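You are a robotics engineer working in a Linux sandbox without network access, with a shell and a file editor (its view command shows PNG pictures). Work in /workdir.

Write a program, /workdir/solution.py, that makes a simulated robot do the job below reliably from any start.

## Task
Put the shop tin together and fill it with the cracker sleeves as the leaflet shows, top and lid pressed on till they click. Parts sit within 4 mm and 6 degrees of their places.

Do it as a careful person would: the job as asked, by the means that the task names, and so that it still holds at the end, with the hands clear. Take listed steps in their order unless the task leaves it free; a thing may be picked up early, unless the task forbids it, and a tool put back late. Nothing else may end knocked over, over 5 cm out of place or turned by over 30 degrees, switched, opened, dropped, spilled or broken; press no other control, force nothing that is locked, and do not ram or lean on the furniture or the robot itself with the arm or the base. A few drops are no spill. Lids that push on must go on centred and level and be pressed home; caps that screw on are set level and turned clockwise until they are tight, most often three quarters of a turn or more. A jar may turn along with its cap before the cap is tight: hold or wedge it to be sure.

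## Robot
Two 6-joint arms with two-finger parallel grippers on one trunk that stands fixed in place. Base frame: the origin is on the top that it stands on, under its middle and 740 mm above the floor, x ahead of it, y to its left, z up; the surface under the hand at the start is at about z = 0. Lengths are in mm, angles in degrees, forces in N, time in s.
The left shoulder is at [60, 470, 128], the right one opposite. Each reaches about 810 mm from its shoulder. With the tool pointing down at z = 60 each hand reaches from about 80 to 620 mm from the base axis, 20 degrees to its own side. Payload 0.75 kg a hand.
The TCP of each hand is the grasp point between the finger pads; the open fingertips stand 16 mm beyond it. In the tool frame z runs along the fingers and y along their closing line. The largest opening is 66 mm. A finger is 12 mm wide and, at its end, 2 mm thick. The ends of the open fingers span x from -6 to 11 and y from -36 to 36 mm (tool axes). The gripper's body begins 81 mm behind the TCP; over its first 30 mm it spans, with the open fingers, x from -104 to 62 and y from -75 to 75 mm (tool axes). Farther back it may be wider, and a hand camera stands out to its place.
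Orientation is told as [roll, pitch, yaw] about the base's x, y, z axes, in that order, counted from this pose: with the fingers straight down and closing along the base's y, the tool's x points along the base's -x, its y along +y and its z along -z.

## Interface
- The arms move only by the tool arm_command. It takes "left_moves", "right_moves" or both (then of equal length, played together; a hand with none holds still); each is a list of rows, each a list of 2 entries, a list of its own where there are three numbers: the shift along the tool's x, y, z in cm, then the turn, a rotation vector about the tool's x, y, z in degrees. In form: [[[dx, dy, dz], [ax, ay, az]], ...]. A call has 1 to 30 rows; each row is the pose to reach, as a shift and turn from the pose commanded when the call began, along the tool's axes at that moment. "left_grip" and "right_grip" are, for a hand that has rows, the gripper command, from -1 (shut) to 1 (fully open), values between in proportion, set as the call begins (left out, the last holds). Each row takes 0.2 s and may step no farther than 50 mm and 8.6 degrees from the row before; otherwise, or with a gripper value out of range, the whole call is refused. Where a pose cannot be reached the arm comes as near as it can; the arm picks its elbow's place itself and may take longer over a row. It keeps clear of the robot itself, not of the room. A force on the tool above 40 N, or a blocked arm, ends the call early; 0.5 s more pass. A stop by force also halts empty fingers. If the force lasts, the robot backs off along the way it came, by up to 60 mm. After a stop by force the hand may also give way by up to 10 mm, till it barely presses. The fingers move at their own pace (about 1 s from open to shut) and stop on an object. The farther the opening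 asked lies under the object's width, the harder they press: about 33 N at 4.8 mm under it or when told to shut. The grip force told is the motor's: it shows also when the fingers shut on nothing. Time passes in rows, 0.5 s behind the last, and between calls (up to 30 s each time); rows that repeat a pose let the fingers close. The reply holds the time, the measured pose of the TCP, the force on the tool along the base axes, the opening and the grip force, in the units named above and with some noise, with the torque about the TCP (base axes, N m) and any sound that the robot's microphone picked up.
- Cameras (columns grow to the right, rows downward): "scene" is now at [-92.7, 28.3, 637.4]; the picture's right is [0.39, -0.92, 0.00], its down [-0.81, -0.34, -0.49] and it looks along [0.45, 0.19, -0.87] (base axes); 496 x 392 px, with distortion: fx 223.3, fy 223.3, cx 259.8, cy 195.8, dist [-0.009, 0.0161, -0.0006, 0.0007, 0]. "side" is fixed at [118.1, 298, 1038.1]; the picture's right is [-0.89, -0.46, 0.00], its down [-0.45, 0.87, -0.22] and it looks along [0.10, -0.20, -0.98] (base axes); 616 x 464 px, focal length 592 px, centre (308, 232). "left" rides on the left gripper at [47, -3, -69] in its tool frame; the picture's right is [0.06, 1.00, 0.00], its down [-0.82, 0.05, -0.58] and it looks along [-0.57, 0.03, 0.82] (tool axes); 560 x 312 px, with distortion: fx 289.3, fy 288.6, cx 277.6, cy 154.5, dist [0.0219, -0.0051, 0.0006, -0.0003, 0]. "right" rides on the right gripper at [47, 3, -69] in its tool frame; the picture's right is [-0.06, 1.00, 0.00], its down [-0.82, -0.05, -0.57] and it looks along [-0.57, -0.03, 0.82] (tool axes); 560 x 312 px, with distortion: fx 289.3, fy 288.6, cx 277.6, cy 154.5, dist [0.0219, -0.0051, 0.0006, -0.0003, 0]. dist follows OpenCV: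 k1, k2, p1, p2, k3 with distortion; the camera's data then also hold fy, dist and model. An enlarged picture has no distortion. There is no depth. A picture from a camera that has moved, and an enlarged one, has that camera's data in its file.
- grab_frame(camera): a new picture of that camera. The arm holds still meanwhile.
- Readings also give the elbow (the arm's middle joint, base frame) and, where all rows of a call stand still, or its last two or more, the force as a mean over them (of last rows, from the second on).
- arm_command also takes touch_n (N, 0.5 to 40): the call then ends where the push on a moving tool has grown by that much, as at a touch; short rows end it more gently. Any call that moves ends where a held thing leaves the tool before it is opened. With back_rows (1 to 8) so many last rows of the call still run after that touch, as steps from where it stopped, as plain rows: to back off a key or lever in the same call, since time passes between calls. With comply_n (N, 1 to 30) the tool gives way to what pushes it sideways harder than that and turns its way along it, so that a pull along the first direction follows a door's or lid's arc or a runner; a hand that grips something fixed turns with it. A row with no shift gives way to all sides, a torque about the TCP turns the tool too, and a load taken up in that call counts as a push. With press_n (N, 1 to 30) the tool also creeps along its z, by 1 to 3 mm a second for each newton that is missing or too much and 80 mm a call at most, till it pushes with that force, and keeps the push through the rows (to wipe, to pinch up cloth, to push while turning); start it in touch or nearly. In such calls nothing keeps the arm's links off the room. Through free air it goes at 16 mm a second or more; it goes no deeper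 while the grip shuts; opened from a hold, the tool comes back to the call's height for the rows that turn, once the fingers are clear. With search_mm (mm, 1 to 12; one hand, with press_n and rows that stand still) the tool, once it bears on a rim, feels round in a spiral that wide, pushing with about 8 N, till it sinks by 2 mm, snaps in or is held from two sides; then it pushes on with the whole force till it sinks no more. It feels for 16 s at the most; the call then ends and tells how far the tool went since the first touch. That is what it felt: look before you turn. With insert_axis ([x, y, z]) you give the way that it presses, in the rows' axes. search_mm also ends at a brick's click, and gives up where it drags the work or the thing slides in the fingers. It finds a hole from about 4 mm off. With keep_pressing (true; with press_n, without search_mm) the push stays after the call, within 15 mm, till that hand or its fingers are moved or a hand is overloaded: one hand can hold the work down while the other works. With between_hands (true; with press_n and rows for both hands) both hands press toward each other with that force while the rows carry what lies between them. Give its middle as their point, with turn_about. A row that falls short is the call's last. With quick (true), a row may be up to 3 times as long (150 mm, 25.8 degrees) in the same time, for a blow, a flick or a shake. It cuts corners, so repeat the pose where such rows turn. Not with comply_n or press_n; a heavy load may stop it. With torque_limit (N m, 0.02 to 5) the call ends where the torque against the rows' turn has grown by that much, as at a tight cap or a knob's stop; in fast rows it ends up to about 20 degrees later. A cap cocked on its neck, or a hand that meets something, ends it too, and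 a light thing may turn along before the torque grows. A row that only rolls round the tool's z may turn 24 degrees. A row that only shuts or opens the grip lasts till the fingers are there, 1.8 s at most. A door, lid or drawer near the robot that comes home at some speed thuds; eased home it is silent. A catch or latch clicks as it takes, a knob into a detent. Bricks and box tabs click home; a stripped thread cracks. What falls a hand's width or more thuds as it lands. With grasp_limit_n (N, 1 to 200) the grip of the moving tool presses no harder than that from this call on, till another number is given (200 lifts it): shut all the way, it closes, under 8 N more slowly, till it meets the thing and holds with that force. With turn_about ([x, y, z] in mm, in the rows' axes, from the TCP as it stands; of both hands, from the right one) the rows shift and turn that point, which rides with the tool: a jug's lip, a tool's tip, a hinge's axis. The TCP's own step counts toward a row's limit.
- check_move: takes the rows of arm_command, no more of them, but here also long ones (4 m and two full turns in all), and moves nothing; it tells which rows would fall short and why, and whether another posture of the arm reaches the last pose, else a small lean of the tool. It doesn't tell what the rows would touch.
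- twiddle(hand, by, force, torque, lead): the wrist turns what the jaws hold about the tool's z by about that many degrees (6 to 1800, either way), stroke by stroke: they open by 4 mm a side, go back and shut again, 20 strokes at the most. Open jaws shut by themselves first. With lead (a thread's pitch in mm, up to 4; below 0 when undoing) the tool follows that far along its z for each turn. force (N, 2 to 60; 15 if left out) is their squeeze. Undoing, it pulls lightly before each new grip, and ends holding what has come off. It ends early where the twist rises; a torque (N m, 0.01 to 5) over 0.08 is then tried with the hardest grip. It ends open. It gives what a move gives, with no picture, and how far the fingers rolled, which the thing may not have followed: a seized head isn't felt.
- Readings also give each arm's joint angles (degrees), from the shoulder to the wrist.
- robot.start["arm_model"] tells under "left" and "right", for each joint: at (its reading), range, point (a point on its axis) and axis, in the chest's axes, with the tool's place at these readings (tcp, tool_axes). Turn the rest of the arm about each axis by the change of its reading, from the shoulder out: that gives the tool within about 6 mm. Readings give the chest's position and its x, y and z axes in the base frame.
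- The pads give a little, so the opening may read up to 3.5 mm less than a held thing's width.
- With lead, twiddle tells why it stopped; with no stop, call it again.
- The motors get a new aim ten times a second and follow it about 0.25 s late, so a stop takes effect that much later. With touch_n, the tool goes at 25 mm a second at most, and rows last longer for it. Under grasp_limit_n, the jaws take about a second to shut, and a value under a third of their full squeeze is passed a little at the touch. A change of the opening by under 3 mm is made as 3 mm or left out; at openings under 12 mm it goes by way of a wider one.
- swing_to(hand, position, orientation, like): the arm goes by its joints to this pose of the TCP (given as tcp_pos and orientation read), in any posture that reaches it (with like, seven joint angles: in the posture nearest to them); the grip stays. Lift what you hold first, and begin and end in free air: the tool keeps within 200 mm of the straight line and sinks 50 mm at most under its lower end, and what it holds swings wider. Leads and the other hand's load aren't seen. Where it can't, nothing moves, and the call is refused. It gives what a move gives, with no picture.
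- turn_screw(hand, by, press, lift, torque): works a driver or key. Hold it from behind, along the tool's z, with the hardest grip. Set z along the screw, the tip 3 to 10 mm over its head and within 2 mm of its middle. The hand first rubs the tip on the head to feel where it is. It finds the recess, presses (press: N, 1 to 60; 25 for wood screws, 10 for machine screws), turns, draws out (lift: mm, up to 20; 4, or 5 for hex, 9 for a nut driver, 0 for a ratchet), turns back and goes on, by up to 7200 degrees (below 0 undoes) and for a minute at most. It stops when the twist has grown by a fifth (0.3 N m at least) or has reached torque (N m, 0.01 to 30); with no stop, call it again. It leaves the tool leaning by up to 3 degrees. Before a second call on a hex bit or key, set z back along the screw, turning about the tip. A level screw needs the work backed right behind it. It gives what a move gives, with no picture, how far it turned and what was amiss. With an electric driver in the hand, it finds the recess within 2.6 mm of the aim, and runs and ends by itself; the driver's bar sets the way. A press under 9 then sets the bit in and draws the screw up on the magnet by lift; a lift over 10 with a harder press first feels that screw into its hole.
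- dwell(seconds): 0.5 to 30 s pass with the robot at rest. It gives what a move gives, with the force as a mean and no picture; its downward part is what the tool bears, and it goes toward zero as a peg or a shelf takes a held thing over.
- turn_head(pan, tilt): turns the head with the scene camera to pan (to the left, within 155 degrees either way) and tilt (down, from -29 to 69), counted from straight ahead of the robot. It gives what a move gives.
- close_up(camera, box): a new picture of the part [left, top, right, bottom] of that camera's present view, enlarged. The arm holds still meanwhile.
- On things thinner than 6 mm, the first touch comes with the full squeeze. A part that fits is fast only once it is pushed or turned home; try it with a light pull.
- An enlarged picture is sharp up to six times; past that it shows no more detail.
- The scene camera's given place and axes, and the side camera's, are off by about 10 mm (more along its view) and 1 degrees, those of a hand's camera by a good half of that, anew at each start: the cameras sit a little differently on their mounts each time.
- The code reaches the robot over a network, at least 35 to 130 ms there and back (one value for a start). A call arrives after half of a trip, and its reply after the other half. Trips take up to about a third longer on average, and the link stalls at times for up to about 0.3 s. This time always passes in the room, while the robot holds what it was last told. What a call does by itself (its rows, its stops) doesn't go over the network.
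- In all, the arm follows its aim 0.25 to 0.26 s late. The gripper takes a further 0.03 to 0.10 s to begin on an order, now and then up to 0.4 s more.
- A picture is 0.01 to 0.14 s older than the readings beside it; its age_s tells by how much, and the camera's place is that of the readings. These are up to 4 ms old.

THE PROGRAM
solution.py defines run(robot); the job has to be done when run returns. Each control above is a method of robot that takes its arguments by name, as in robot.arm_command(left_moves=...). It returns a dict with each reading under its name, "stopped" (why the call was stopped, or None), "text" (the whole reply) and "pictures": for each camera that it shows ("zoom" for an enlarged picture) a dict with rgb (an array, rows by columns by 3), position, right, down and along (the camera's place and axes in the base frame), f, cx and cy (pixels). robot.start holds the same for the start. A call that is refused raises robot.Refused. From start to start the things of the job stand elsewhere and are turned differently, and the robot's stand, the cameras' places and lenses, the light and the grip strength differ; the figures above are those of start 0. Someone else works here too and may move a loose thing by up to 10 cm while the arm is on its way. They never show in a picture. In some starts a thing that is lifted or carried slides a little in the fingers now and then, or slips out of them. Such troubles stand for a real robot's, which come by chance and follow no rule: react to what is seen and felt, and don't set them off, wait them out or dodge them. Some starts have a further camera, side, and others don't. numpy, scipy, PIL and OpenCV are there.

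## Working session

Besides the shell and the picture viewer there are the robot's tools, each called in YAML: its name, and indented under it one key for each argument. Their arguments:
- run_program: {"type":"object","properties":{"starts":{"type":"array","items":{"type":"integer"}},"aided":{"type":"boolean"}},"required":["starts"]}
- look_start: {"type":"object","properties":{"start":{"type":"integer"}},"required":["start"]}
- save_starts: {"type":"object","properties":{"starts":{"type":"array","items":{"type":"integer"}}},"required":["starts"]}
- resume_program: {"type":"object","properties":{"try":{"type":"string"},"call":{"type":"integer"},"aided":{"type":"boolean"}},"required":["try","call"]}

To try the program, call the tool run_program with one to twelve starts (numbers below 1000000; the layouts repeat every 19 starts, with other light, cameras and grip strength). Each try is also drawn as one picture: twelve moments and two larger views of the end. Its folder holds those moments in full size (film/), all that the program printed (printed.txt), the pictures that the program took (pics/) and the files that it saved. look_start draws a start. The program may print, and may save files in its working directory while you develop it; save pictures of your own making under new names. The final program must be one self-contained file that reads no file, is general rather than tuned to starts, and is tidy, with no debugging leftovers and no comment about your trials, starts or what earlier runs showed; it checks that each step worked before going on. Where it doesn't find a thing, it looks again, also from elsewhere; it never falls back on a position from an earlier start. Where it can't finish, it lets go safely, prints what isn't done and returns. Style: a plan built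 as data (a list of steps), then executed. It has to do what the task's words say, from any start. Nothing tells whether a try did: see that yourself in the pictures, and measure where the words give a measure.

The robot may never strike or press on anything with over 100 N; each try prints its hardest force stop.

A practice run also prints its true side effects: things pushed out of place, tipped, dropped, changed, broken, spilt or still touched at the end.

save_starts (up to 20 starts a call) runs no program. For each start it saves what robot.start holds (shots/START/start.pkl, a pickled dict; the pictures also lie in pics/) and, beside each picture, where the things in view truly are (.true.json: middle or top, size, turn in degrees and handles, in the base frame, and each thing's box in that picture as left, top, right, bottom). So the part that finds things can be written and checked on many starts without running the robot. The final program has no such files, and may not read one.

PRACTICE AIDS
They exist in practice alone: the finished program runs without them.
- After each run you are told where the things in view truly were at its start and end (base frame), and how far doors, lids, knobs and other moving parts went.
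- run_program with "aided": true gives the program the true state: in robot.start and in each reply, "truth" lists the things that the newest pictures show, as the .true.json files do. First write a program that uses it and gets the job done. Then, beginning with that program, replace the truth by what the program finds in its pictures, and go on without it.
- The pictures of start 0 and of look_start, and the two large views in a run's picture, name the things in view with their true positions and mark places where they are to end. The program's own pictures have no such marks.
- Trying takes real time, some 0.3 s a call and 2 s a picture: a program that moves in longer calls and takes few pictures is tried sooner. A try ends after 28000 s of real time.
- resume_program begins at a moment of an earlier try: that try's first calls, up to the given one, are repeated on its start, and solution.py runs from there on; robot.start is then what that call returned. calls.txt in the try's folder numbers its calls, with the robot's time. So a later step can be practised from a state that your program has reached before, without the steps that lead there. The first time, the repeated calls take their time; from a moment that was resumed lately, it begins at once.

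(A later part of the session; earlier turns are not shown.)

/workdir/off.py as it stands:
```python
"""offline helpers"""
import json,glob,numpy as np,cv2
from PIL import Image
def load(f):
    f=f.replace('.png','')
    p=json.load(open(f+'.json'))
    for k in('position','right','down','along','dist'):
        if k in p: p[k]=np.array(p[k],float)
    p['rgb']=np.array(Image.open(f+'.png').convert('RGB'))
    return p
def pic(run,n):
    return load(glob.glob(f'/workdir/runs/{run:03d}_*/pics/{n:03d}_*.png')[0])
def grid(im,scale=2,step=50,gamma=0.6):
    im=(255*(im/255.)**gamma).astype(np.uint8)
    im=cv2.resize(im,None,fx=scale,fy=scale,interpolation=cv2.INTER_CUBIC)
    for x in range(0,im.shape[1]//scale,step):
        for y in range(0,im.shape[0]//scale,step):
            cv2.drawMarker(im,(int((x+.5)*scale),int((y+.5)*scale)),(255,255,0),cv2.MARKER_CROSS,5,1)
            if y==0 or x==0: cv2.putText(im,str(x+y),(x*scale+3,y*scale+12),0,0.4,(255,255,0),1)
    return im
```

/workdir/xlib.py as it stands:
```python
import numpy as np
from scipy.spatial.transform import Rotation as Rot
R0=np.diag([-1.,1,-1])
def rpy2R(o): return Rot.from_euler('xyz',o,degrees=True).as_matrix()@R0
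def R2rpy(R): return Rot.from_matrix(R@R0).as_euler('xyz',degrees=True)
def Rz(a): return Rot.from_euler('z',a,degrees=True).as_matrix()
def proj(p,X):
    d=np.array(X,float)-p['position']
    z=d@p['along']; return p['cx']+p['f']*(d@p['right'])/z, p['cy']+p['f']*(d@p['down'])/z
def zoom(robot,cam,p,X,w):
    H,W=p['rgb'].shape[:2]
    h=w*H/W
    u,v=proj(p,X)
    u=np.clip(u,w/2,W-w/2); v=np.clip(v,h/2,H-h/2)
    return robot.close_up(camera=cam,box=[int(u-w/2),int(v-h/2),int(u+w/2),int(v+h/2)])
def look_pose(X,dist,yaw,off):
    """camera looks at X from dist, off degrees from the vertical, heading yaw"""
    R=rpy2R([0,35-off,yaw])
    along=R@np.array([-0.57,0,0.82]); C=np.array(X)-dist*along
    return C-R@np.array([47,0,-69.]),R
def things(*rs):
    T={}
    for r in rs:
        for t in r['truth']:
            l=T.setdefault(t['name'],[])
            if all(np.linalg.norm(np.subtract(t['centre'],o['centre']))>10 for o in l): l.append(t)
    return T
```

View /workdir/v/a.png

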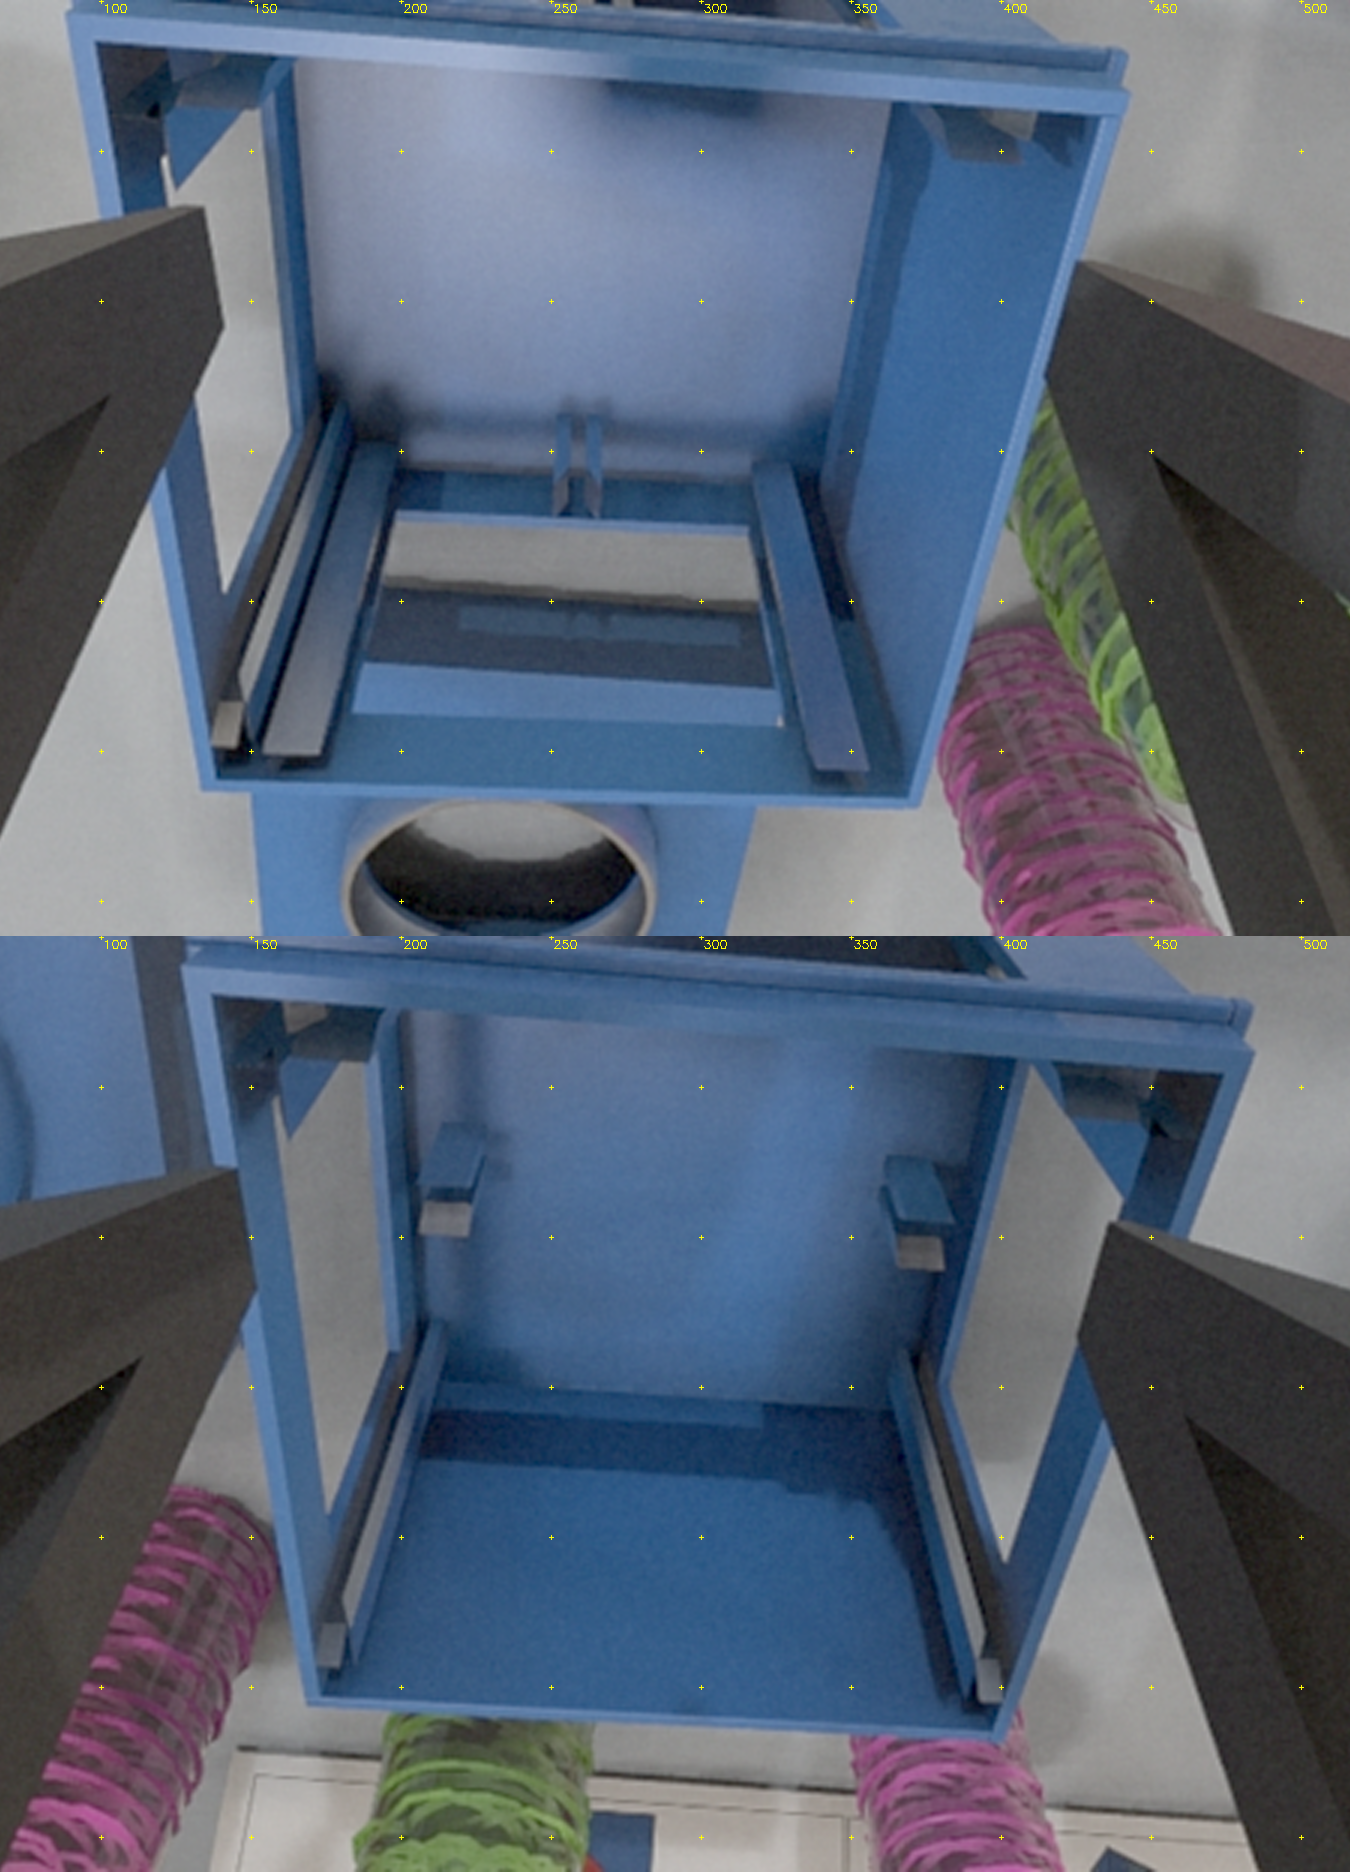

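```bash
cd /workdir; cat > geo.py <<'E'
from off import *
from scipy.optimize import least_squares
from scipy.spatial.transform import Rotation as Rot
from xlib import Rz
def T(R=np.eye(3),t=(0,0,0)):
    M=np.eye(4);M[:3,:3]=R;M[:3,3]=t;return M
def se3(v): return T(Rot.from_rotvec(np.radians(v[3:])).as_matrix(),v[:3])
def camT(p):
    R=np.array([p['right'],p['down'],p['along']]).T
    u,_,vt=np.linalg.svd(R); return T(u@vt,p['position'])
def pr(p,M,X):
    c=np.asarray(X,float)@M[:3,:3].T+M[:3,3]
    return np.stack([p['cx']+p['f']*c[...,0]/c[...,2],p['cy']+p['f']*c[...,1]/c[...,2]],-1)
def edges_at(p,M,segs,rng,step=3):
    im=p.setdefault('F',cv2.GaussianBlur(np.sqrt(p['rgb'].astype(np.float32)),(0,0),0.8))
    out=[]
    for i,(a,b) in enumerate(segs):
        a=np.array(a,float);b=np.array(b,float);n=max(2,int(np.linalg.norm(b-a)/step))
        s=(np.arange(n)+.5)/n
        X=a+s[:,None]*(b-a);u=pr(p,M,X);t=pr(p,M,X+(b-a)*1e-3)-u;t/=np.linalg.norm(t,axis=1)[:,None]
        nn=np.c_[-t[:,1],t[:,0]]
        k=np.arange(-rng-1,rng+1.1,.5)
        prof=0
        for d in(-3,-1.5,0,1.5,3):
            q=(u[:,None]+k[None,:,None]*nn[:,None]+d*t[:,None]).astype(np.float32)
            prof=prof+cv2.remap(im,q[...,0],q[...,1],cv2.INTER_LINEAR,borderMode=cv2.BORDER_REPLICATE)/5
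        g=np.linalg.norm(prof[:,2:]-prof[:,:-2],axis=2);kk=k[1:-1]
        j=np.argmax(g[:,1:-1],1)+1;r=np.arange(n)
        a0,b0,c0=g[r,j-1],g[r,j],g[r,j+1]
        off=kk[j]+.25*(a0-c0)/np.minimum(a0-2*b0+c0,-1e-6)
        H,W=im.shape[:2]
        ok=(b0>.35)&(b0>=a0)&(b0>=c0)&(u[:,0]>3)&(u[:,0]<W-4)&(u[:,1]>3)&(u[:,1]<H-4)
        for m in np.where(ok)[0]: out.append((i,s[m],*(u[m]+off[m]*nn[m]),*nn[m]))
    return np.array(out).reshape(-1,6)
def draw(p,M,segs,scale=2,gamma=.6):
    im=(255*(p['rgb']/255.)**gamma).astype(np.uint8)
    im=cv2.resize(im,None,fx=scale,fy=scale,interpolation=cv2.INTER_CUBIC)
    for a,b in segs:
        q=((pr(p,M,[a,b])+.5)*scale-.5)*16
        if np.abs(q).max()<1e6: cv2.line(im,tuple(int(x) for x in q[0]),tuple(int(x) for x in q[1]),(255,255,0),1,cv2.LINE_AA,4)
    return im
E
cat > g1.py <<'E'
from geo import *
import pickle
W=T(Rz(-87),[310,41,0])
A,B=pic(4,5),pic(4,15)
def px(x,y,o=0): return [(x+200)/3-.5,(y-o)/3-.5]
def pts(q):
    ai,ao,ww,z0,z1=q;H=115
    a=[((-ai,-ai,H),px(96,41)),((-ai,ai,H),px(1105,115)),((ai,-ai,H),px(219,780)),((ai,ai,H),px(906,794)),
       ((-ao,-ao,H),px(69,12)),((-ao,ao,H),px(1131,91)),((ao,-ao,H),px(201,790)),((ao,ao,H),px(919,806)),
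       ((ai,-ww,z1),px(352,712)),((ai,ww,z1),px(783,727)),((ai,-ww,z0),px(397,511)),((ao,ww,z0),px(747,537)),((ai,ai,3),px(823,482))]
    o=936
    b=[((ai,-ai,H),px(213,995,o)),((-ai,-ai,H),px(1223,1075,o)),((ai,ai,H),px(321,1696,o)),((-ai,ai,H),px(995,1727,o)),
       ((ao,-ao,H),px(183,964,o)),((-ao,-ao,H),px(1254,1050,o)),((ao,ao,H),px(306,1705,o)),((-ao,ao,H),px(1006,1738,o)),
       ((ao,ww,z0),px(389,1352,o)),((-ao,ww,z0),px(940,1380,o)),((ai,ww,z1),px(330,1515,o)),((-ai,ww,z1),px(1005,1562,o))]
    return a,b
def res(x):
    r=[]
    for p,l,v in zip((A,B),pts([x[12],68.5,*x[13:]]),(x[:6],x[6:12])):
        M=np.linalg.inv(camT(p))@W@se3(v)
        r.append((pr(p,M,[a for a,b in l])-[b for a,b in l]).ravel())
    return np.concatenate(r)
s=least_squares(res,[0]*12+[65,42,20,95],loss='soft_l1');print(s.x.round(2),s.fun.round(1))
pickle.dump(s.x,open('g1.pkl','wb'))
E
python3 g1.py
```

```text
[-10.34 -14.92  -2.97  -3.27  -0.14  -1.18  -8.34 -14.39  -7.52  -3.39
   0.21  -1.3   65.46  43.59  24.28  95.61] [ 0.1 -0.3 -0.5 -0.2 -0.5 -0.4  0.7  0.6 -0.8  0.2  0.4  0.6  0.6 -0.
  0.4  0.3  0.6 -0.7  0.2 -1.4  0.6  0.2 -1.  -0.2 -2.1  1.2 -0.2 -0.6
  0.2 -1.4  0.4 -0.2 -1.1 -0.2  0.2  0.7  0.2 -0.2  0.6  0.1 -0.9 -0.2
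 -1.2 -1.7  2.8  0.6  1.   9.5 -2.6  5.6]
```

```bash
cd /workdir; cat > g2.py <<'E'
from geo import *
import pickle
W=T(Rz(-87),[310,41,0])
x0=pickle.load(open('g1.pkl','rb'))
G=[[pic(4,n) for n in range(5,12)],[pic(4,n) for n in range(15,22)],[pic(3,10)],[pic(3,15)]]
def segs(q,cam):
    ai,ww,z0,z1=q;ao=68.5;H=115;S=[]
    for k in range(4):
        R=Rz(90*k); c=R.T@cam  # wall at local y=-ao; k=2 is solid
        L=[((-ai,-ai,H),(ai,-ai,H)),((-ao,-ao,H),(ao,-ao,H))]
        if k!=2:
            if c[1]>-ai+50: L+=[((-ww,-ai,z1),(ww,-ai,z1)),((-ww,-ai,z0),(ww,-ai,z0)),((-ww,-ao,z0),(ww,-ao,z0)),((-ww,-ao,z0),(-ww,-ao,70)),((ww,-ao,z0),(ww,-ao,70))]
            if c[1]<-ao-100: L+=[((-ww,-ao,z0),(-ww,-ao,80)),((ww,-ao,z0),(ww,-ao,80)),((-ww,-ao,z0),(ww,-ao,z0)),((-ao,-ao,0),(ao,-ao,0)),((-ao,-ao,0),(-ao,-ao,80)),((ao,-ao,0),(ao,-ao,80))]
        S+=[(R@a,R@b) for a,b in L]
    return S
# scene, side by hand
def init(p,uv):
    X=[(-68.5,68.5,115),(68.5,68.5,115),(68.5,-68.5,115),(-68.5,-68.5,115)]
    return least_squares(lambda v:np.r_[(pr(p,np.linalg.inv(camT(p))@W@se3(v),X)-uv).ravel(),v[3:]*2],np.zeros(6)).x
V=[x0[:6],x0[6:12],init(G[2][0],np.array([(205,57),(576,40),(615,372),(184,396)])/1.6),init(G[3][0],(np.array([(112,985),(284,651),(632,797),(474,1143)])-[0,603])/1.3)]
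x=np.r_[np.ravel(V),x0[12:]]
Ms=lambda p,v:np.linalg.inv(camT(p))@W@se3(v)
cams=[np.linalg.inv(Ms(g[0],v))[:3,3] for g,v in zip(G,V)]
for mm in(1.2,.8,.6,.5):
    E=[]
    for k,g in enumerate(G):
        for p in g:
            M=Ms(p,x[6*k:6*k+6]);rng=max(2,mm*p['f']/M[2,3])
            E.append((k,p,edges_at(p,M,segs(x[24:],cams[k]),int(rng+.5))))
    def res(x):
        r=[]
        for k,p,e in E:
            S=np.array(segs(x[24:],cams[k]))[e[:,0].astype(int)]
            X=S[:,0]+e[:,1:2]*(S[:,1]-S[:,0])
            r.append(((pr(p,Ms(p,x[6*k:6*k+6]),X)-e[:,2:4])*e[:,4:6]).sum(1))
        return np.concatenate(r)
    s=least_squares(res,x,loss='cauchy',f_scale=.5);x=s.x
    print(x[:24].reshape(4,6).round(2),x[24:].round(2),np.median(abs(s.fun)),len(s.fun))
pickle.dump(x,open('g2.pkl','wb'))
ims=[draw(p,Ms(p,x[6*k:6*k+6]),segs(x[24:],cams[k]),1) for k,p in ((0,G[0][0]),(1,G[1][0]),(2,G[2][0]),(3,G[3][0]))]
M=np.zeros((776,1180,3),np.uint8)
for im,(y,x_) in zip(ims,((0,0),(0,560),(312,0),(312,560))): M[y:y+im.shape[0],x_:x_+im.shape[1]]=im
Image.fromarray(M).save('v/a.png')
E
python3 g2.py
```

```text
Traceback (most recent call last):
  File "/workdir/g2.py", line 37, in <module>
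    s=least_squares(res,x,loss='cauchy',f_scale=.5);x=s.x
  File "/workdir/g2.py", line 33, in res
    S=np.array(segs(x[24:],cams[k]))[e[:,0].astype(int)]
      ~~~~~~~~~~~~~~~~~~~~~~~~~~~~~~^^^^^^^^^^^^^^^^^^^^
IndexError: index 19 is out of bounds for axis 0 with size 19
```

View /workdir/v/a.png

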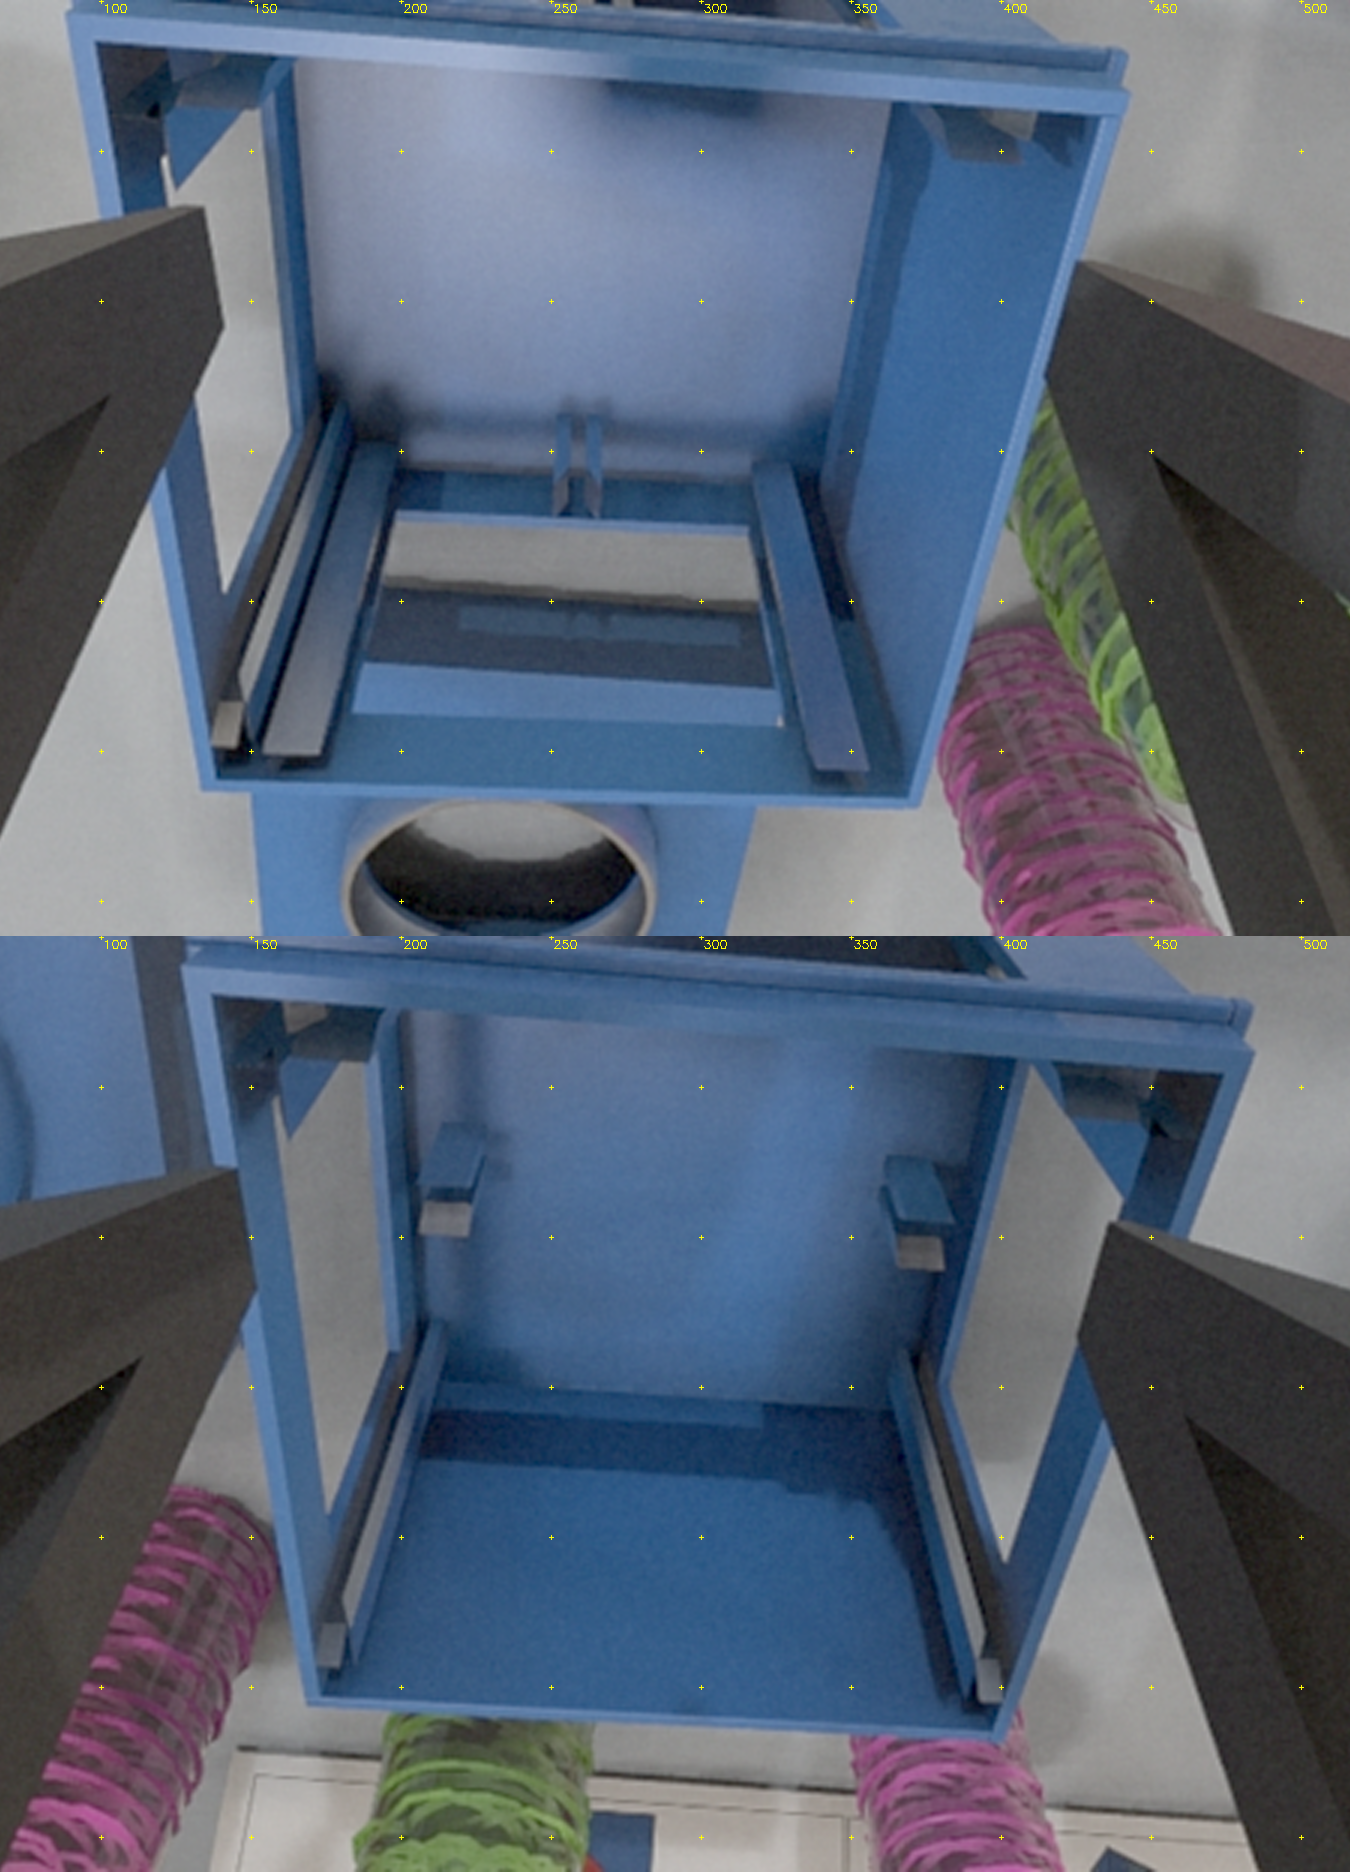

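```bash
cd /workdir; sed -i 's/c\[1\]>-ai+50/c[1]>-15/; s/c\[1\]<-ao-100/c[1]<-168/; s/ai,ww,z0,z1=q;ao=68.5/ai,ww,z0,z1,ao=q/; s/x=np.r_\[np.ravel(V),x0\[12:\]\]/x=np.r_[np.ravel(V),x0[12:],68.5]/' g2.py; python3 g2.py && cp v/a.png v/g2.png
```

```text
[[-10.52 -14.56  -1.7   -3.    -0.35  -1.1 ]
 [ -9.08 -14.82  -5.65  -3.28   0.63  -1.29]
 [  0.68  14.73  -7.18   1.7   -0.16   0.65]
 [-14.19   1.01  -3.53  -0.12   0.5   -0.12]] [65.04 44.04 23.69 96.04 68.12] 0.24536057439255377 2644
[[-10.74 -14.56  -1.36  -3.01  -0.35  -1.11]
 [ -9.06 -15.07  -5.28  -3.29   0.63  -1.28]
 [  0.69  14.12  -6.19   1.75  -0.16   0.68]
 [-14.83   0.59  -1.3   -0.15   0.52  -0.17]] [64.89 43.92 23.86 96.07 67.97] 0.23830881607200904 2706
[[-10.82 -14.54  -1.28  -3.01  -0.34  -1.12]
 [ -9.06 -15.09  -5.24  -3.28   0.63  -1.28]
 [  0.7   14.05  -6.06   1.76  -0.16   0.68]
 [-14.89   0.53  -1.1   -0.16   0.53  -0.18]] [64.88 43.94 23.92 96.08 67.96] 0.23706453033517388 2716
[[-10.8  -14.55  -1.28  -3.01  -0.35  -1.11]
 [ -9.06 -15.1   -5.22  -3.28   0.63  -1.28]
 [  0.7   14.01  -6.01   1.76  -0.16   0.68]
 [-14.88   0.55  -1.14  -0.15   0.54  -0.19]] [64.87 43.95 23.92 96.08 67.95] 0.23887484343619403 2707
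```

```bash
cd /workdir; python3 -c "
from off import *
a=grid(pic(4,8)['rgb'][:220,80:330],3,gamma=.5);b=grid(pic(4,9)['rgb'][:220,90:340],3,gamma=.5)
c=grid(pic(4,11)['rgb'][:170,130:380],3,gamma=.5);d=grid(pic(4,19)['rgb'][:170,180:430],3,gamma=.5)
e=grid(pic(4,20)['rgb'][:170,200:450],3,gamma=.5);f=grid(pic(4,18)['rgb'][:170+20,200:450],3,gamma=.5)[60:]
Image.fromarray(np.vstack([np.hstack([a,b]),np.hstack([c,d]),np.hstack([e,f])])).save('v/a.png')
"
```

```text
(no output)
```

View /workdir/v/a.png

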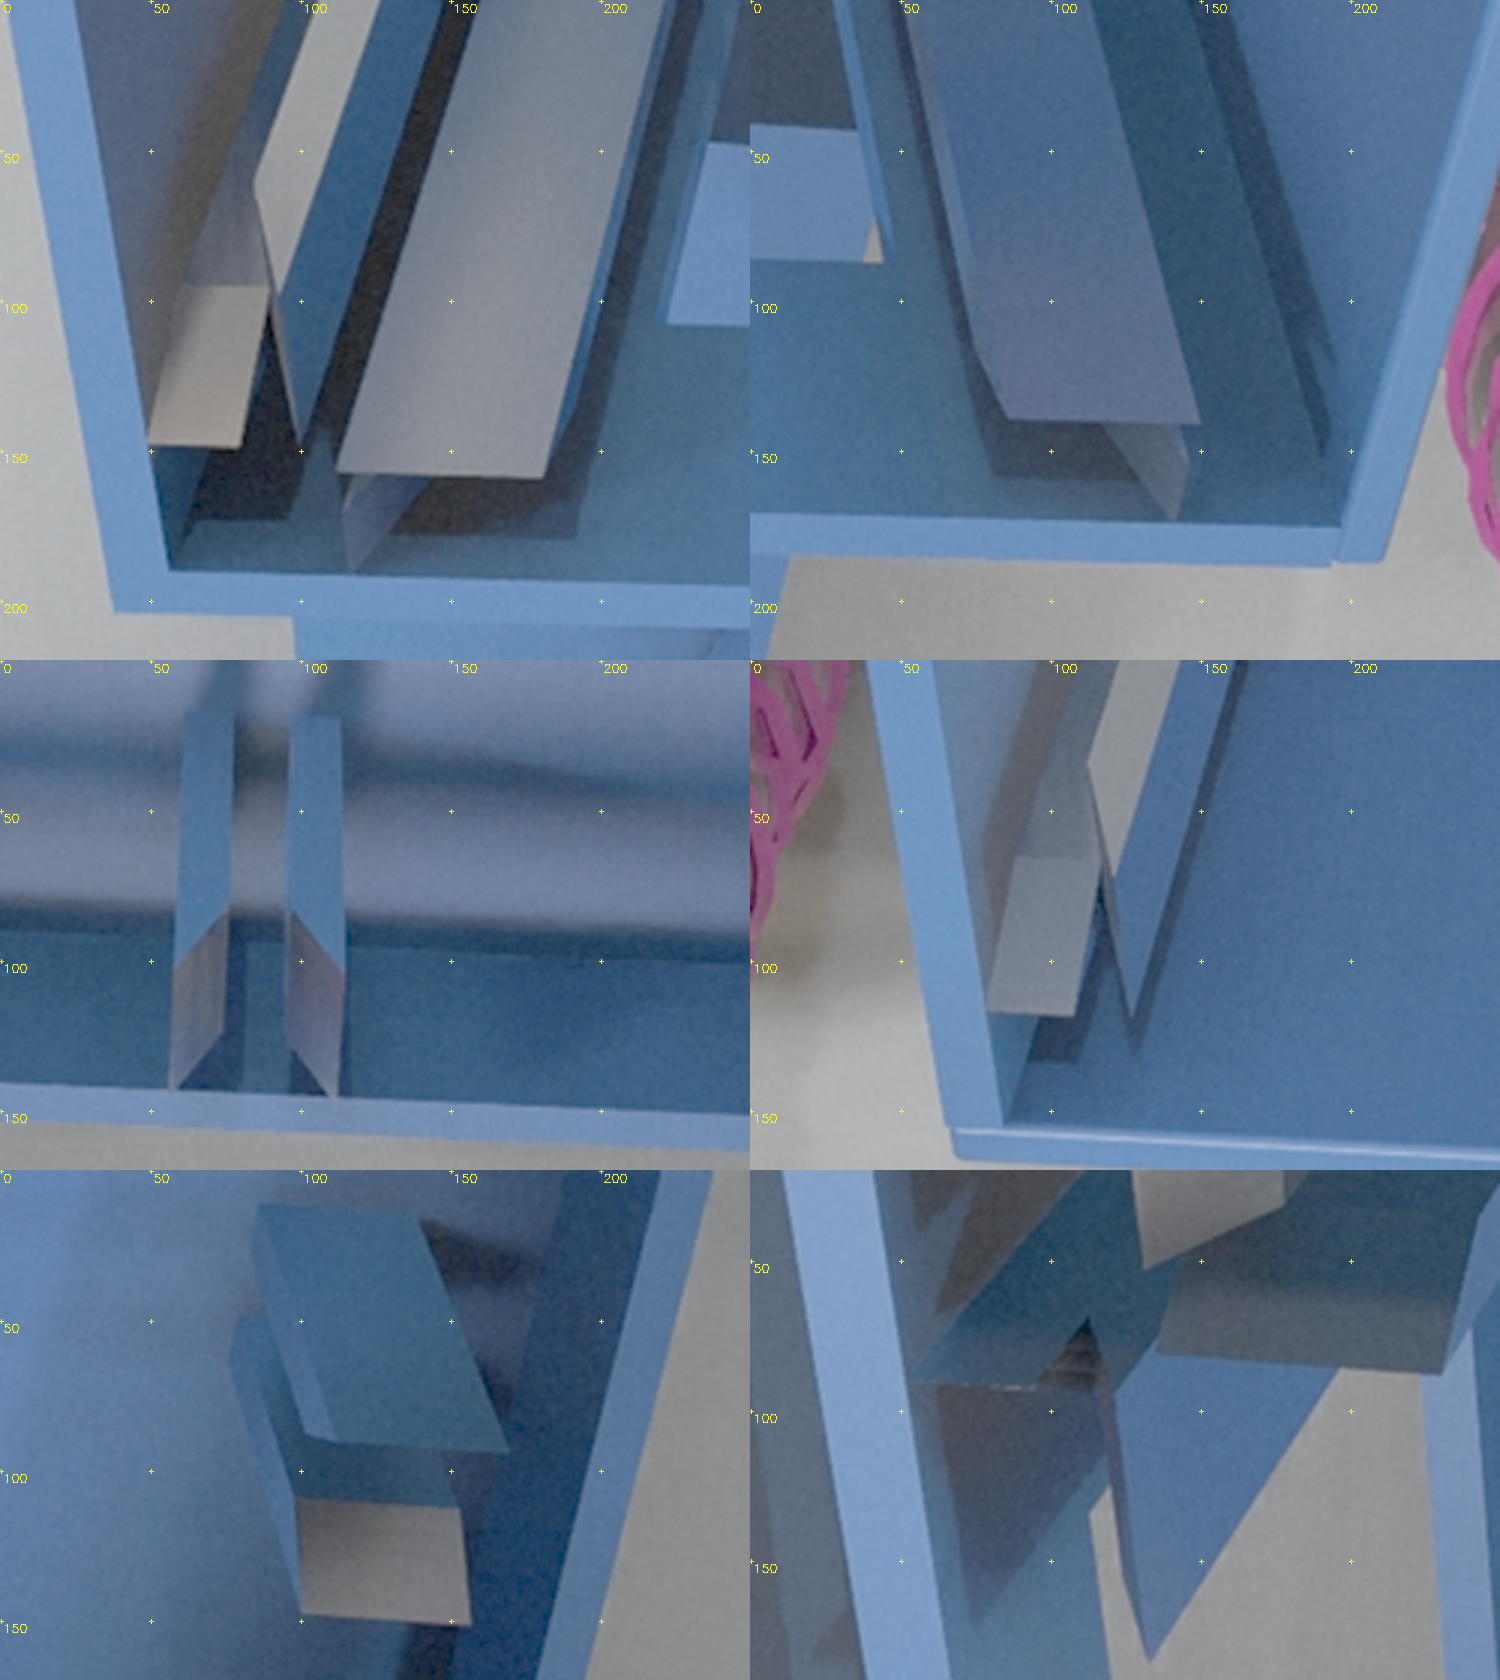

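```bash
cd /workdir; cat > g3.py <<'E'
from geo import *
import pickle
W=T(Rz(-87),[310,41,0]);x=pickle.load(open('g2.pkl','rb'))
def ray(n,X,Y,ox,oy,cx,mirror=False):
    p=pic(4,n);v=x[:6] if n<12 else x[6:12]
    M=np.linalg.inv(np.linalg.inv(camT(p))@W@se3(v))
    u=(X-ox)/3-.33+cx;w=(Y-oy)/3-.33
    d=M[:3,:3]@[(u-p['cx'])/p['f'],(w-p['cy'])/p['f'],1];o=M[:3,3].copy()
    if mirror: d[0]*=-1;o[0]*=-1
    return o,d/np.linalg.norm(d)
def tri(*rs):
    A=sum(np.eye(3)-np.outer(d,d) for o,d in rs);b=sum((np.eye(3)-np.outer(d,d))@o for o,d in rs)
    X=np.linalg.solve(A,b);return X.round(1),round(np.linalg.norm(np.cross(X-rs[0][0],rs[0][1])),2)
A=lambda X,Y:ray(9,X,Y,750,0,90);B=lambda X,Y:ray(19,X,Y,750,660,180)
F=lambda X,Y:ray(11,X,Y,0,660,130);G=lambda X,Y:ray(20,X,Y,0,1170,200,True)
def on(r,ax,v): o,d=r;return (o+d*(v-o[ax])/d[ax]).round(1)
print('lip near',tri(A(1008,418),B(1088,765)),'far',tri(A(1200,423),B(1131,1018)))
print('stop top wall',tri(A(1173,520),B(988,1012)),'inner',tri(A(1189,462),B(1074,1017)))
print('stop ramp bottom at wall',on(B(1017,855),0,65),on(A(1104,423),0,65), 'lip ramp bottom',on(A(977,345),1,45.),on(ray(8,575,405,0,0,80),1,-45))
print('fork -y top near',tri(F(175,968),G(338,1441)),'far',tri(F(170,1092),G(509,1453)))
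print('fork +y top near',tri(F(346,973),G(301,1613)),'far',tri(F(337,1098),G(471,1626)))
print('fork +y ramp bottom near',tri(F(291,910),G(296,1498)),'far',tri(F(286,1040),G(459,1508)))
print('fork -y ramp bottom near',tri(F(230,910),G(306,1434)))
print('fork foot',tri(F(186,712),G(259,1205)))
E
python3 g3.py; P=runs/004_start0/pics; python3 -c "
from off import *
a=[pic(4,n)['rgb'][::-1,::-1] for n in (25,26,27,28)]
a=np.vstack([np.hstack(a[:2]),np.hstack(a[2:])]);Image.fromarray(a).resize((1456,811),Image.LANCZOS).save('v/b.png')"
```

```text
lip near (array([ 61.2,  46.4, 109.2]), np.float64(1.9)) far (array([ 57.4,  56. , 115.2]), np.float64(0.03))
stop top wall (array([ 64.6,  55.9, 115.3]), np.float64(0.12)) inner (array([ 60.2,  56. , 115.3]), np.float64(0.1))
stop ramp bottom at wall [ 65.   53.8 106.4] [ 65.   53.6 107.8] lip ramp bottom [ 57.   45.  110.4] [ 57.  -45.  110.6]
fork -y top near (array([45.9, -5.3, 38.2]), np.float64(0.1)) far (array([55.8, -5.2, 37.9]), np.float64(0.19))
fork +y top near (array([45.8,  5.7, 38.1]), np.float64(0.16)) far (array([55.9,  5.8, 37.8]), np.float64(0.32))
fork +y ramp bottom near (array([45.9,  2.2, 30.4]), np.float64(0.14)) far (array([55.9,  2.2, 30.4]), np.float64(0.09))
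fork -y ramp bottom near (array([45.8, -1.9, 30.6]), np.float64(0.04))
fork foot (array([45.8, -5.3,  4.6]), np.float64(0.17))
```

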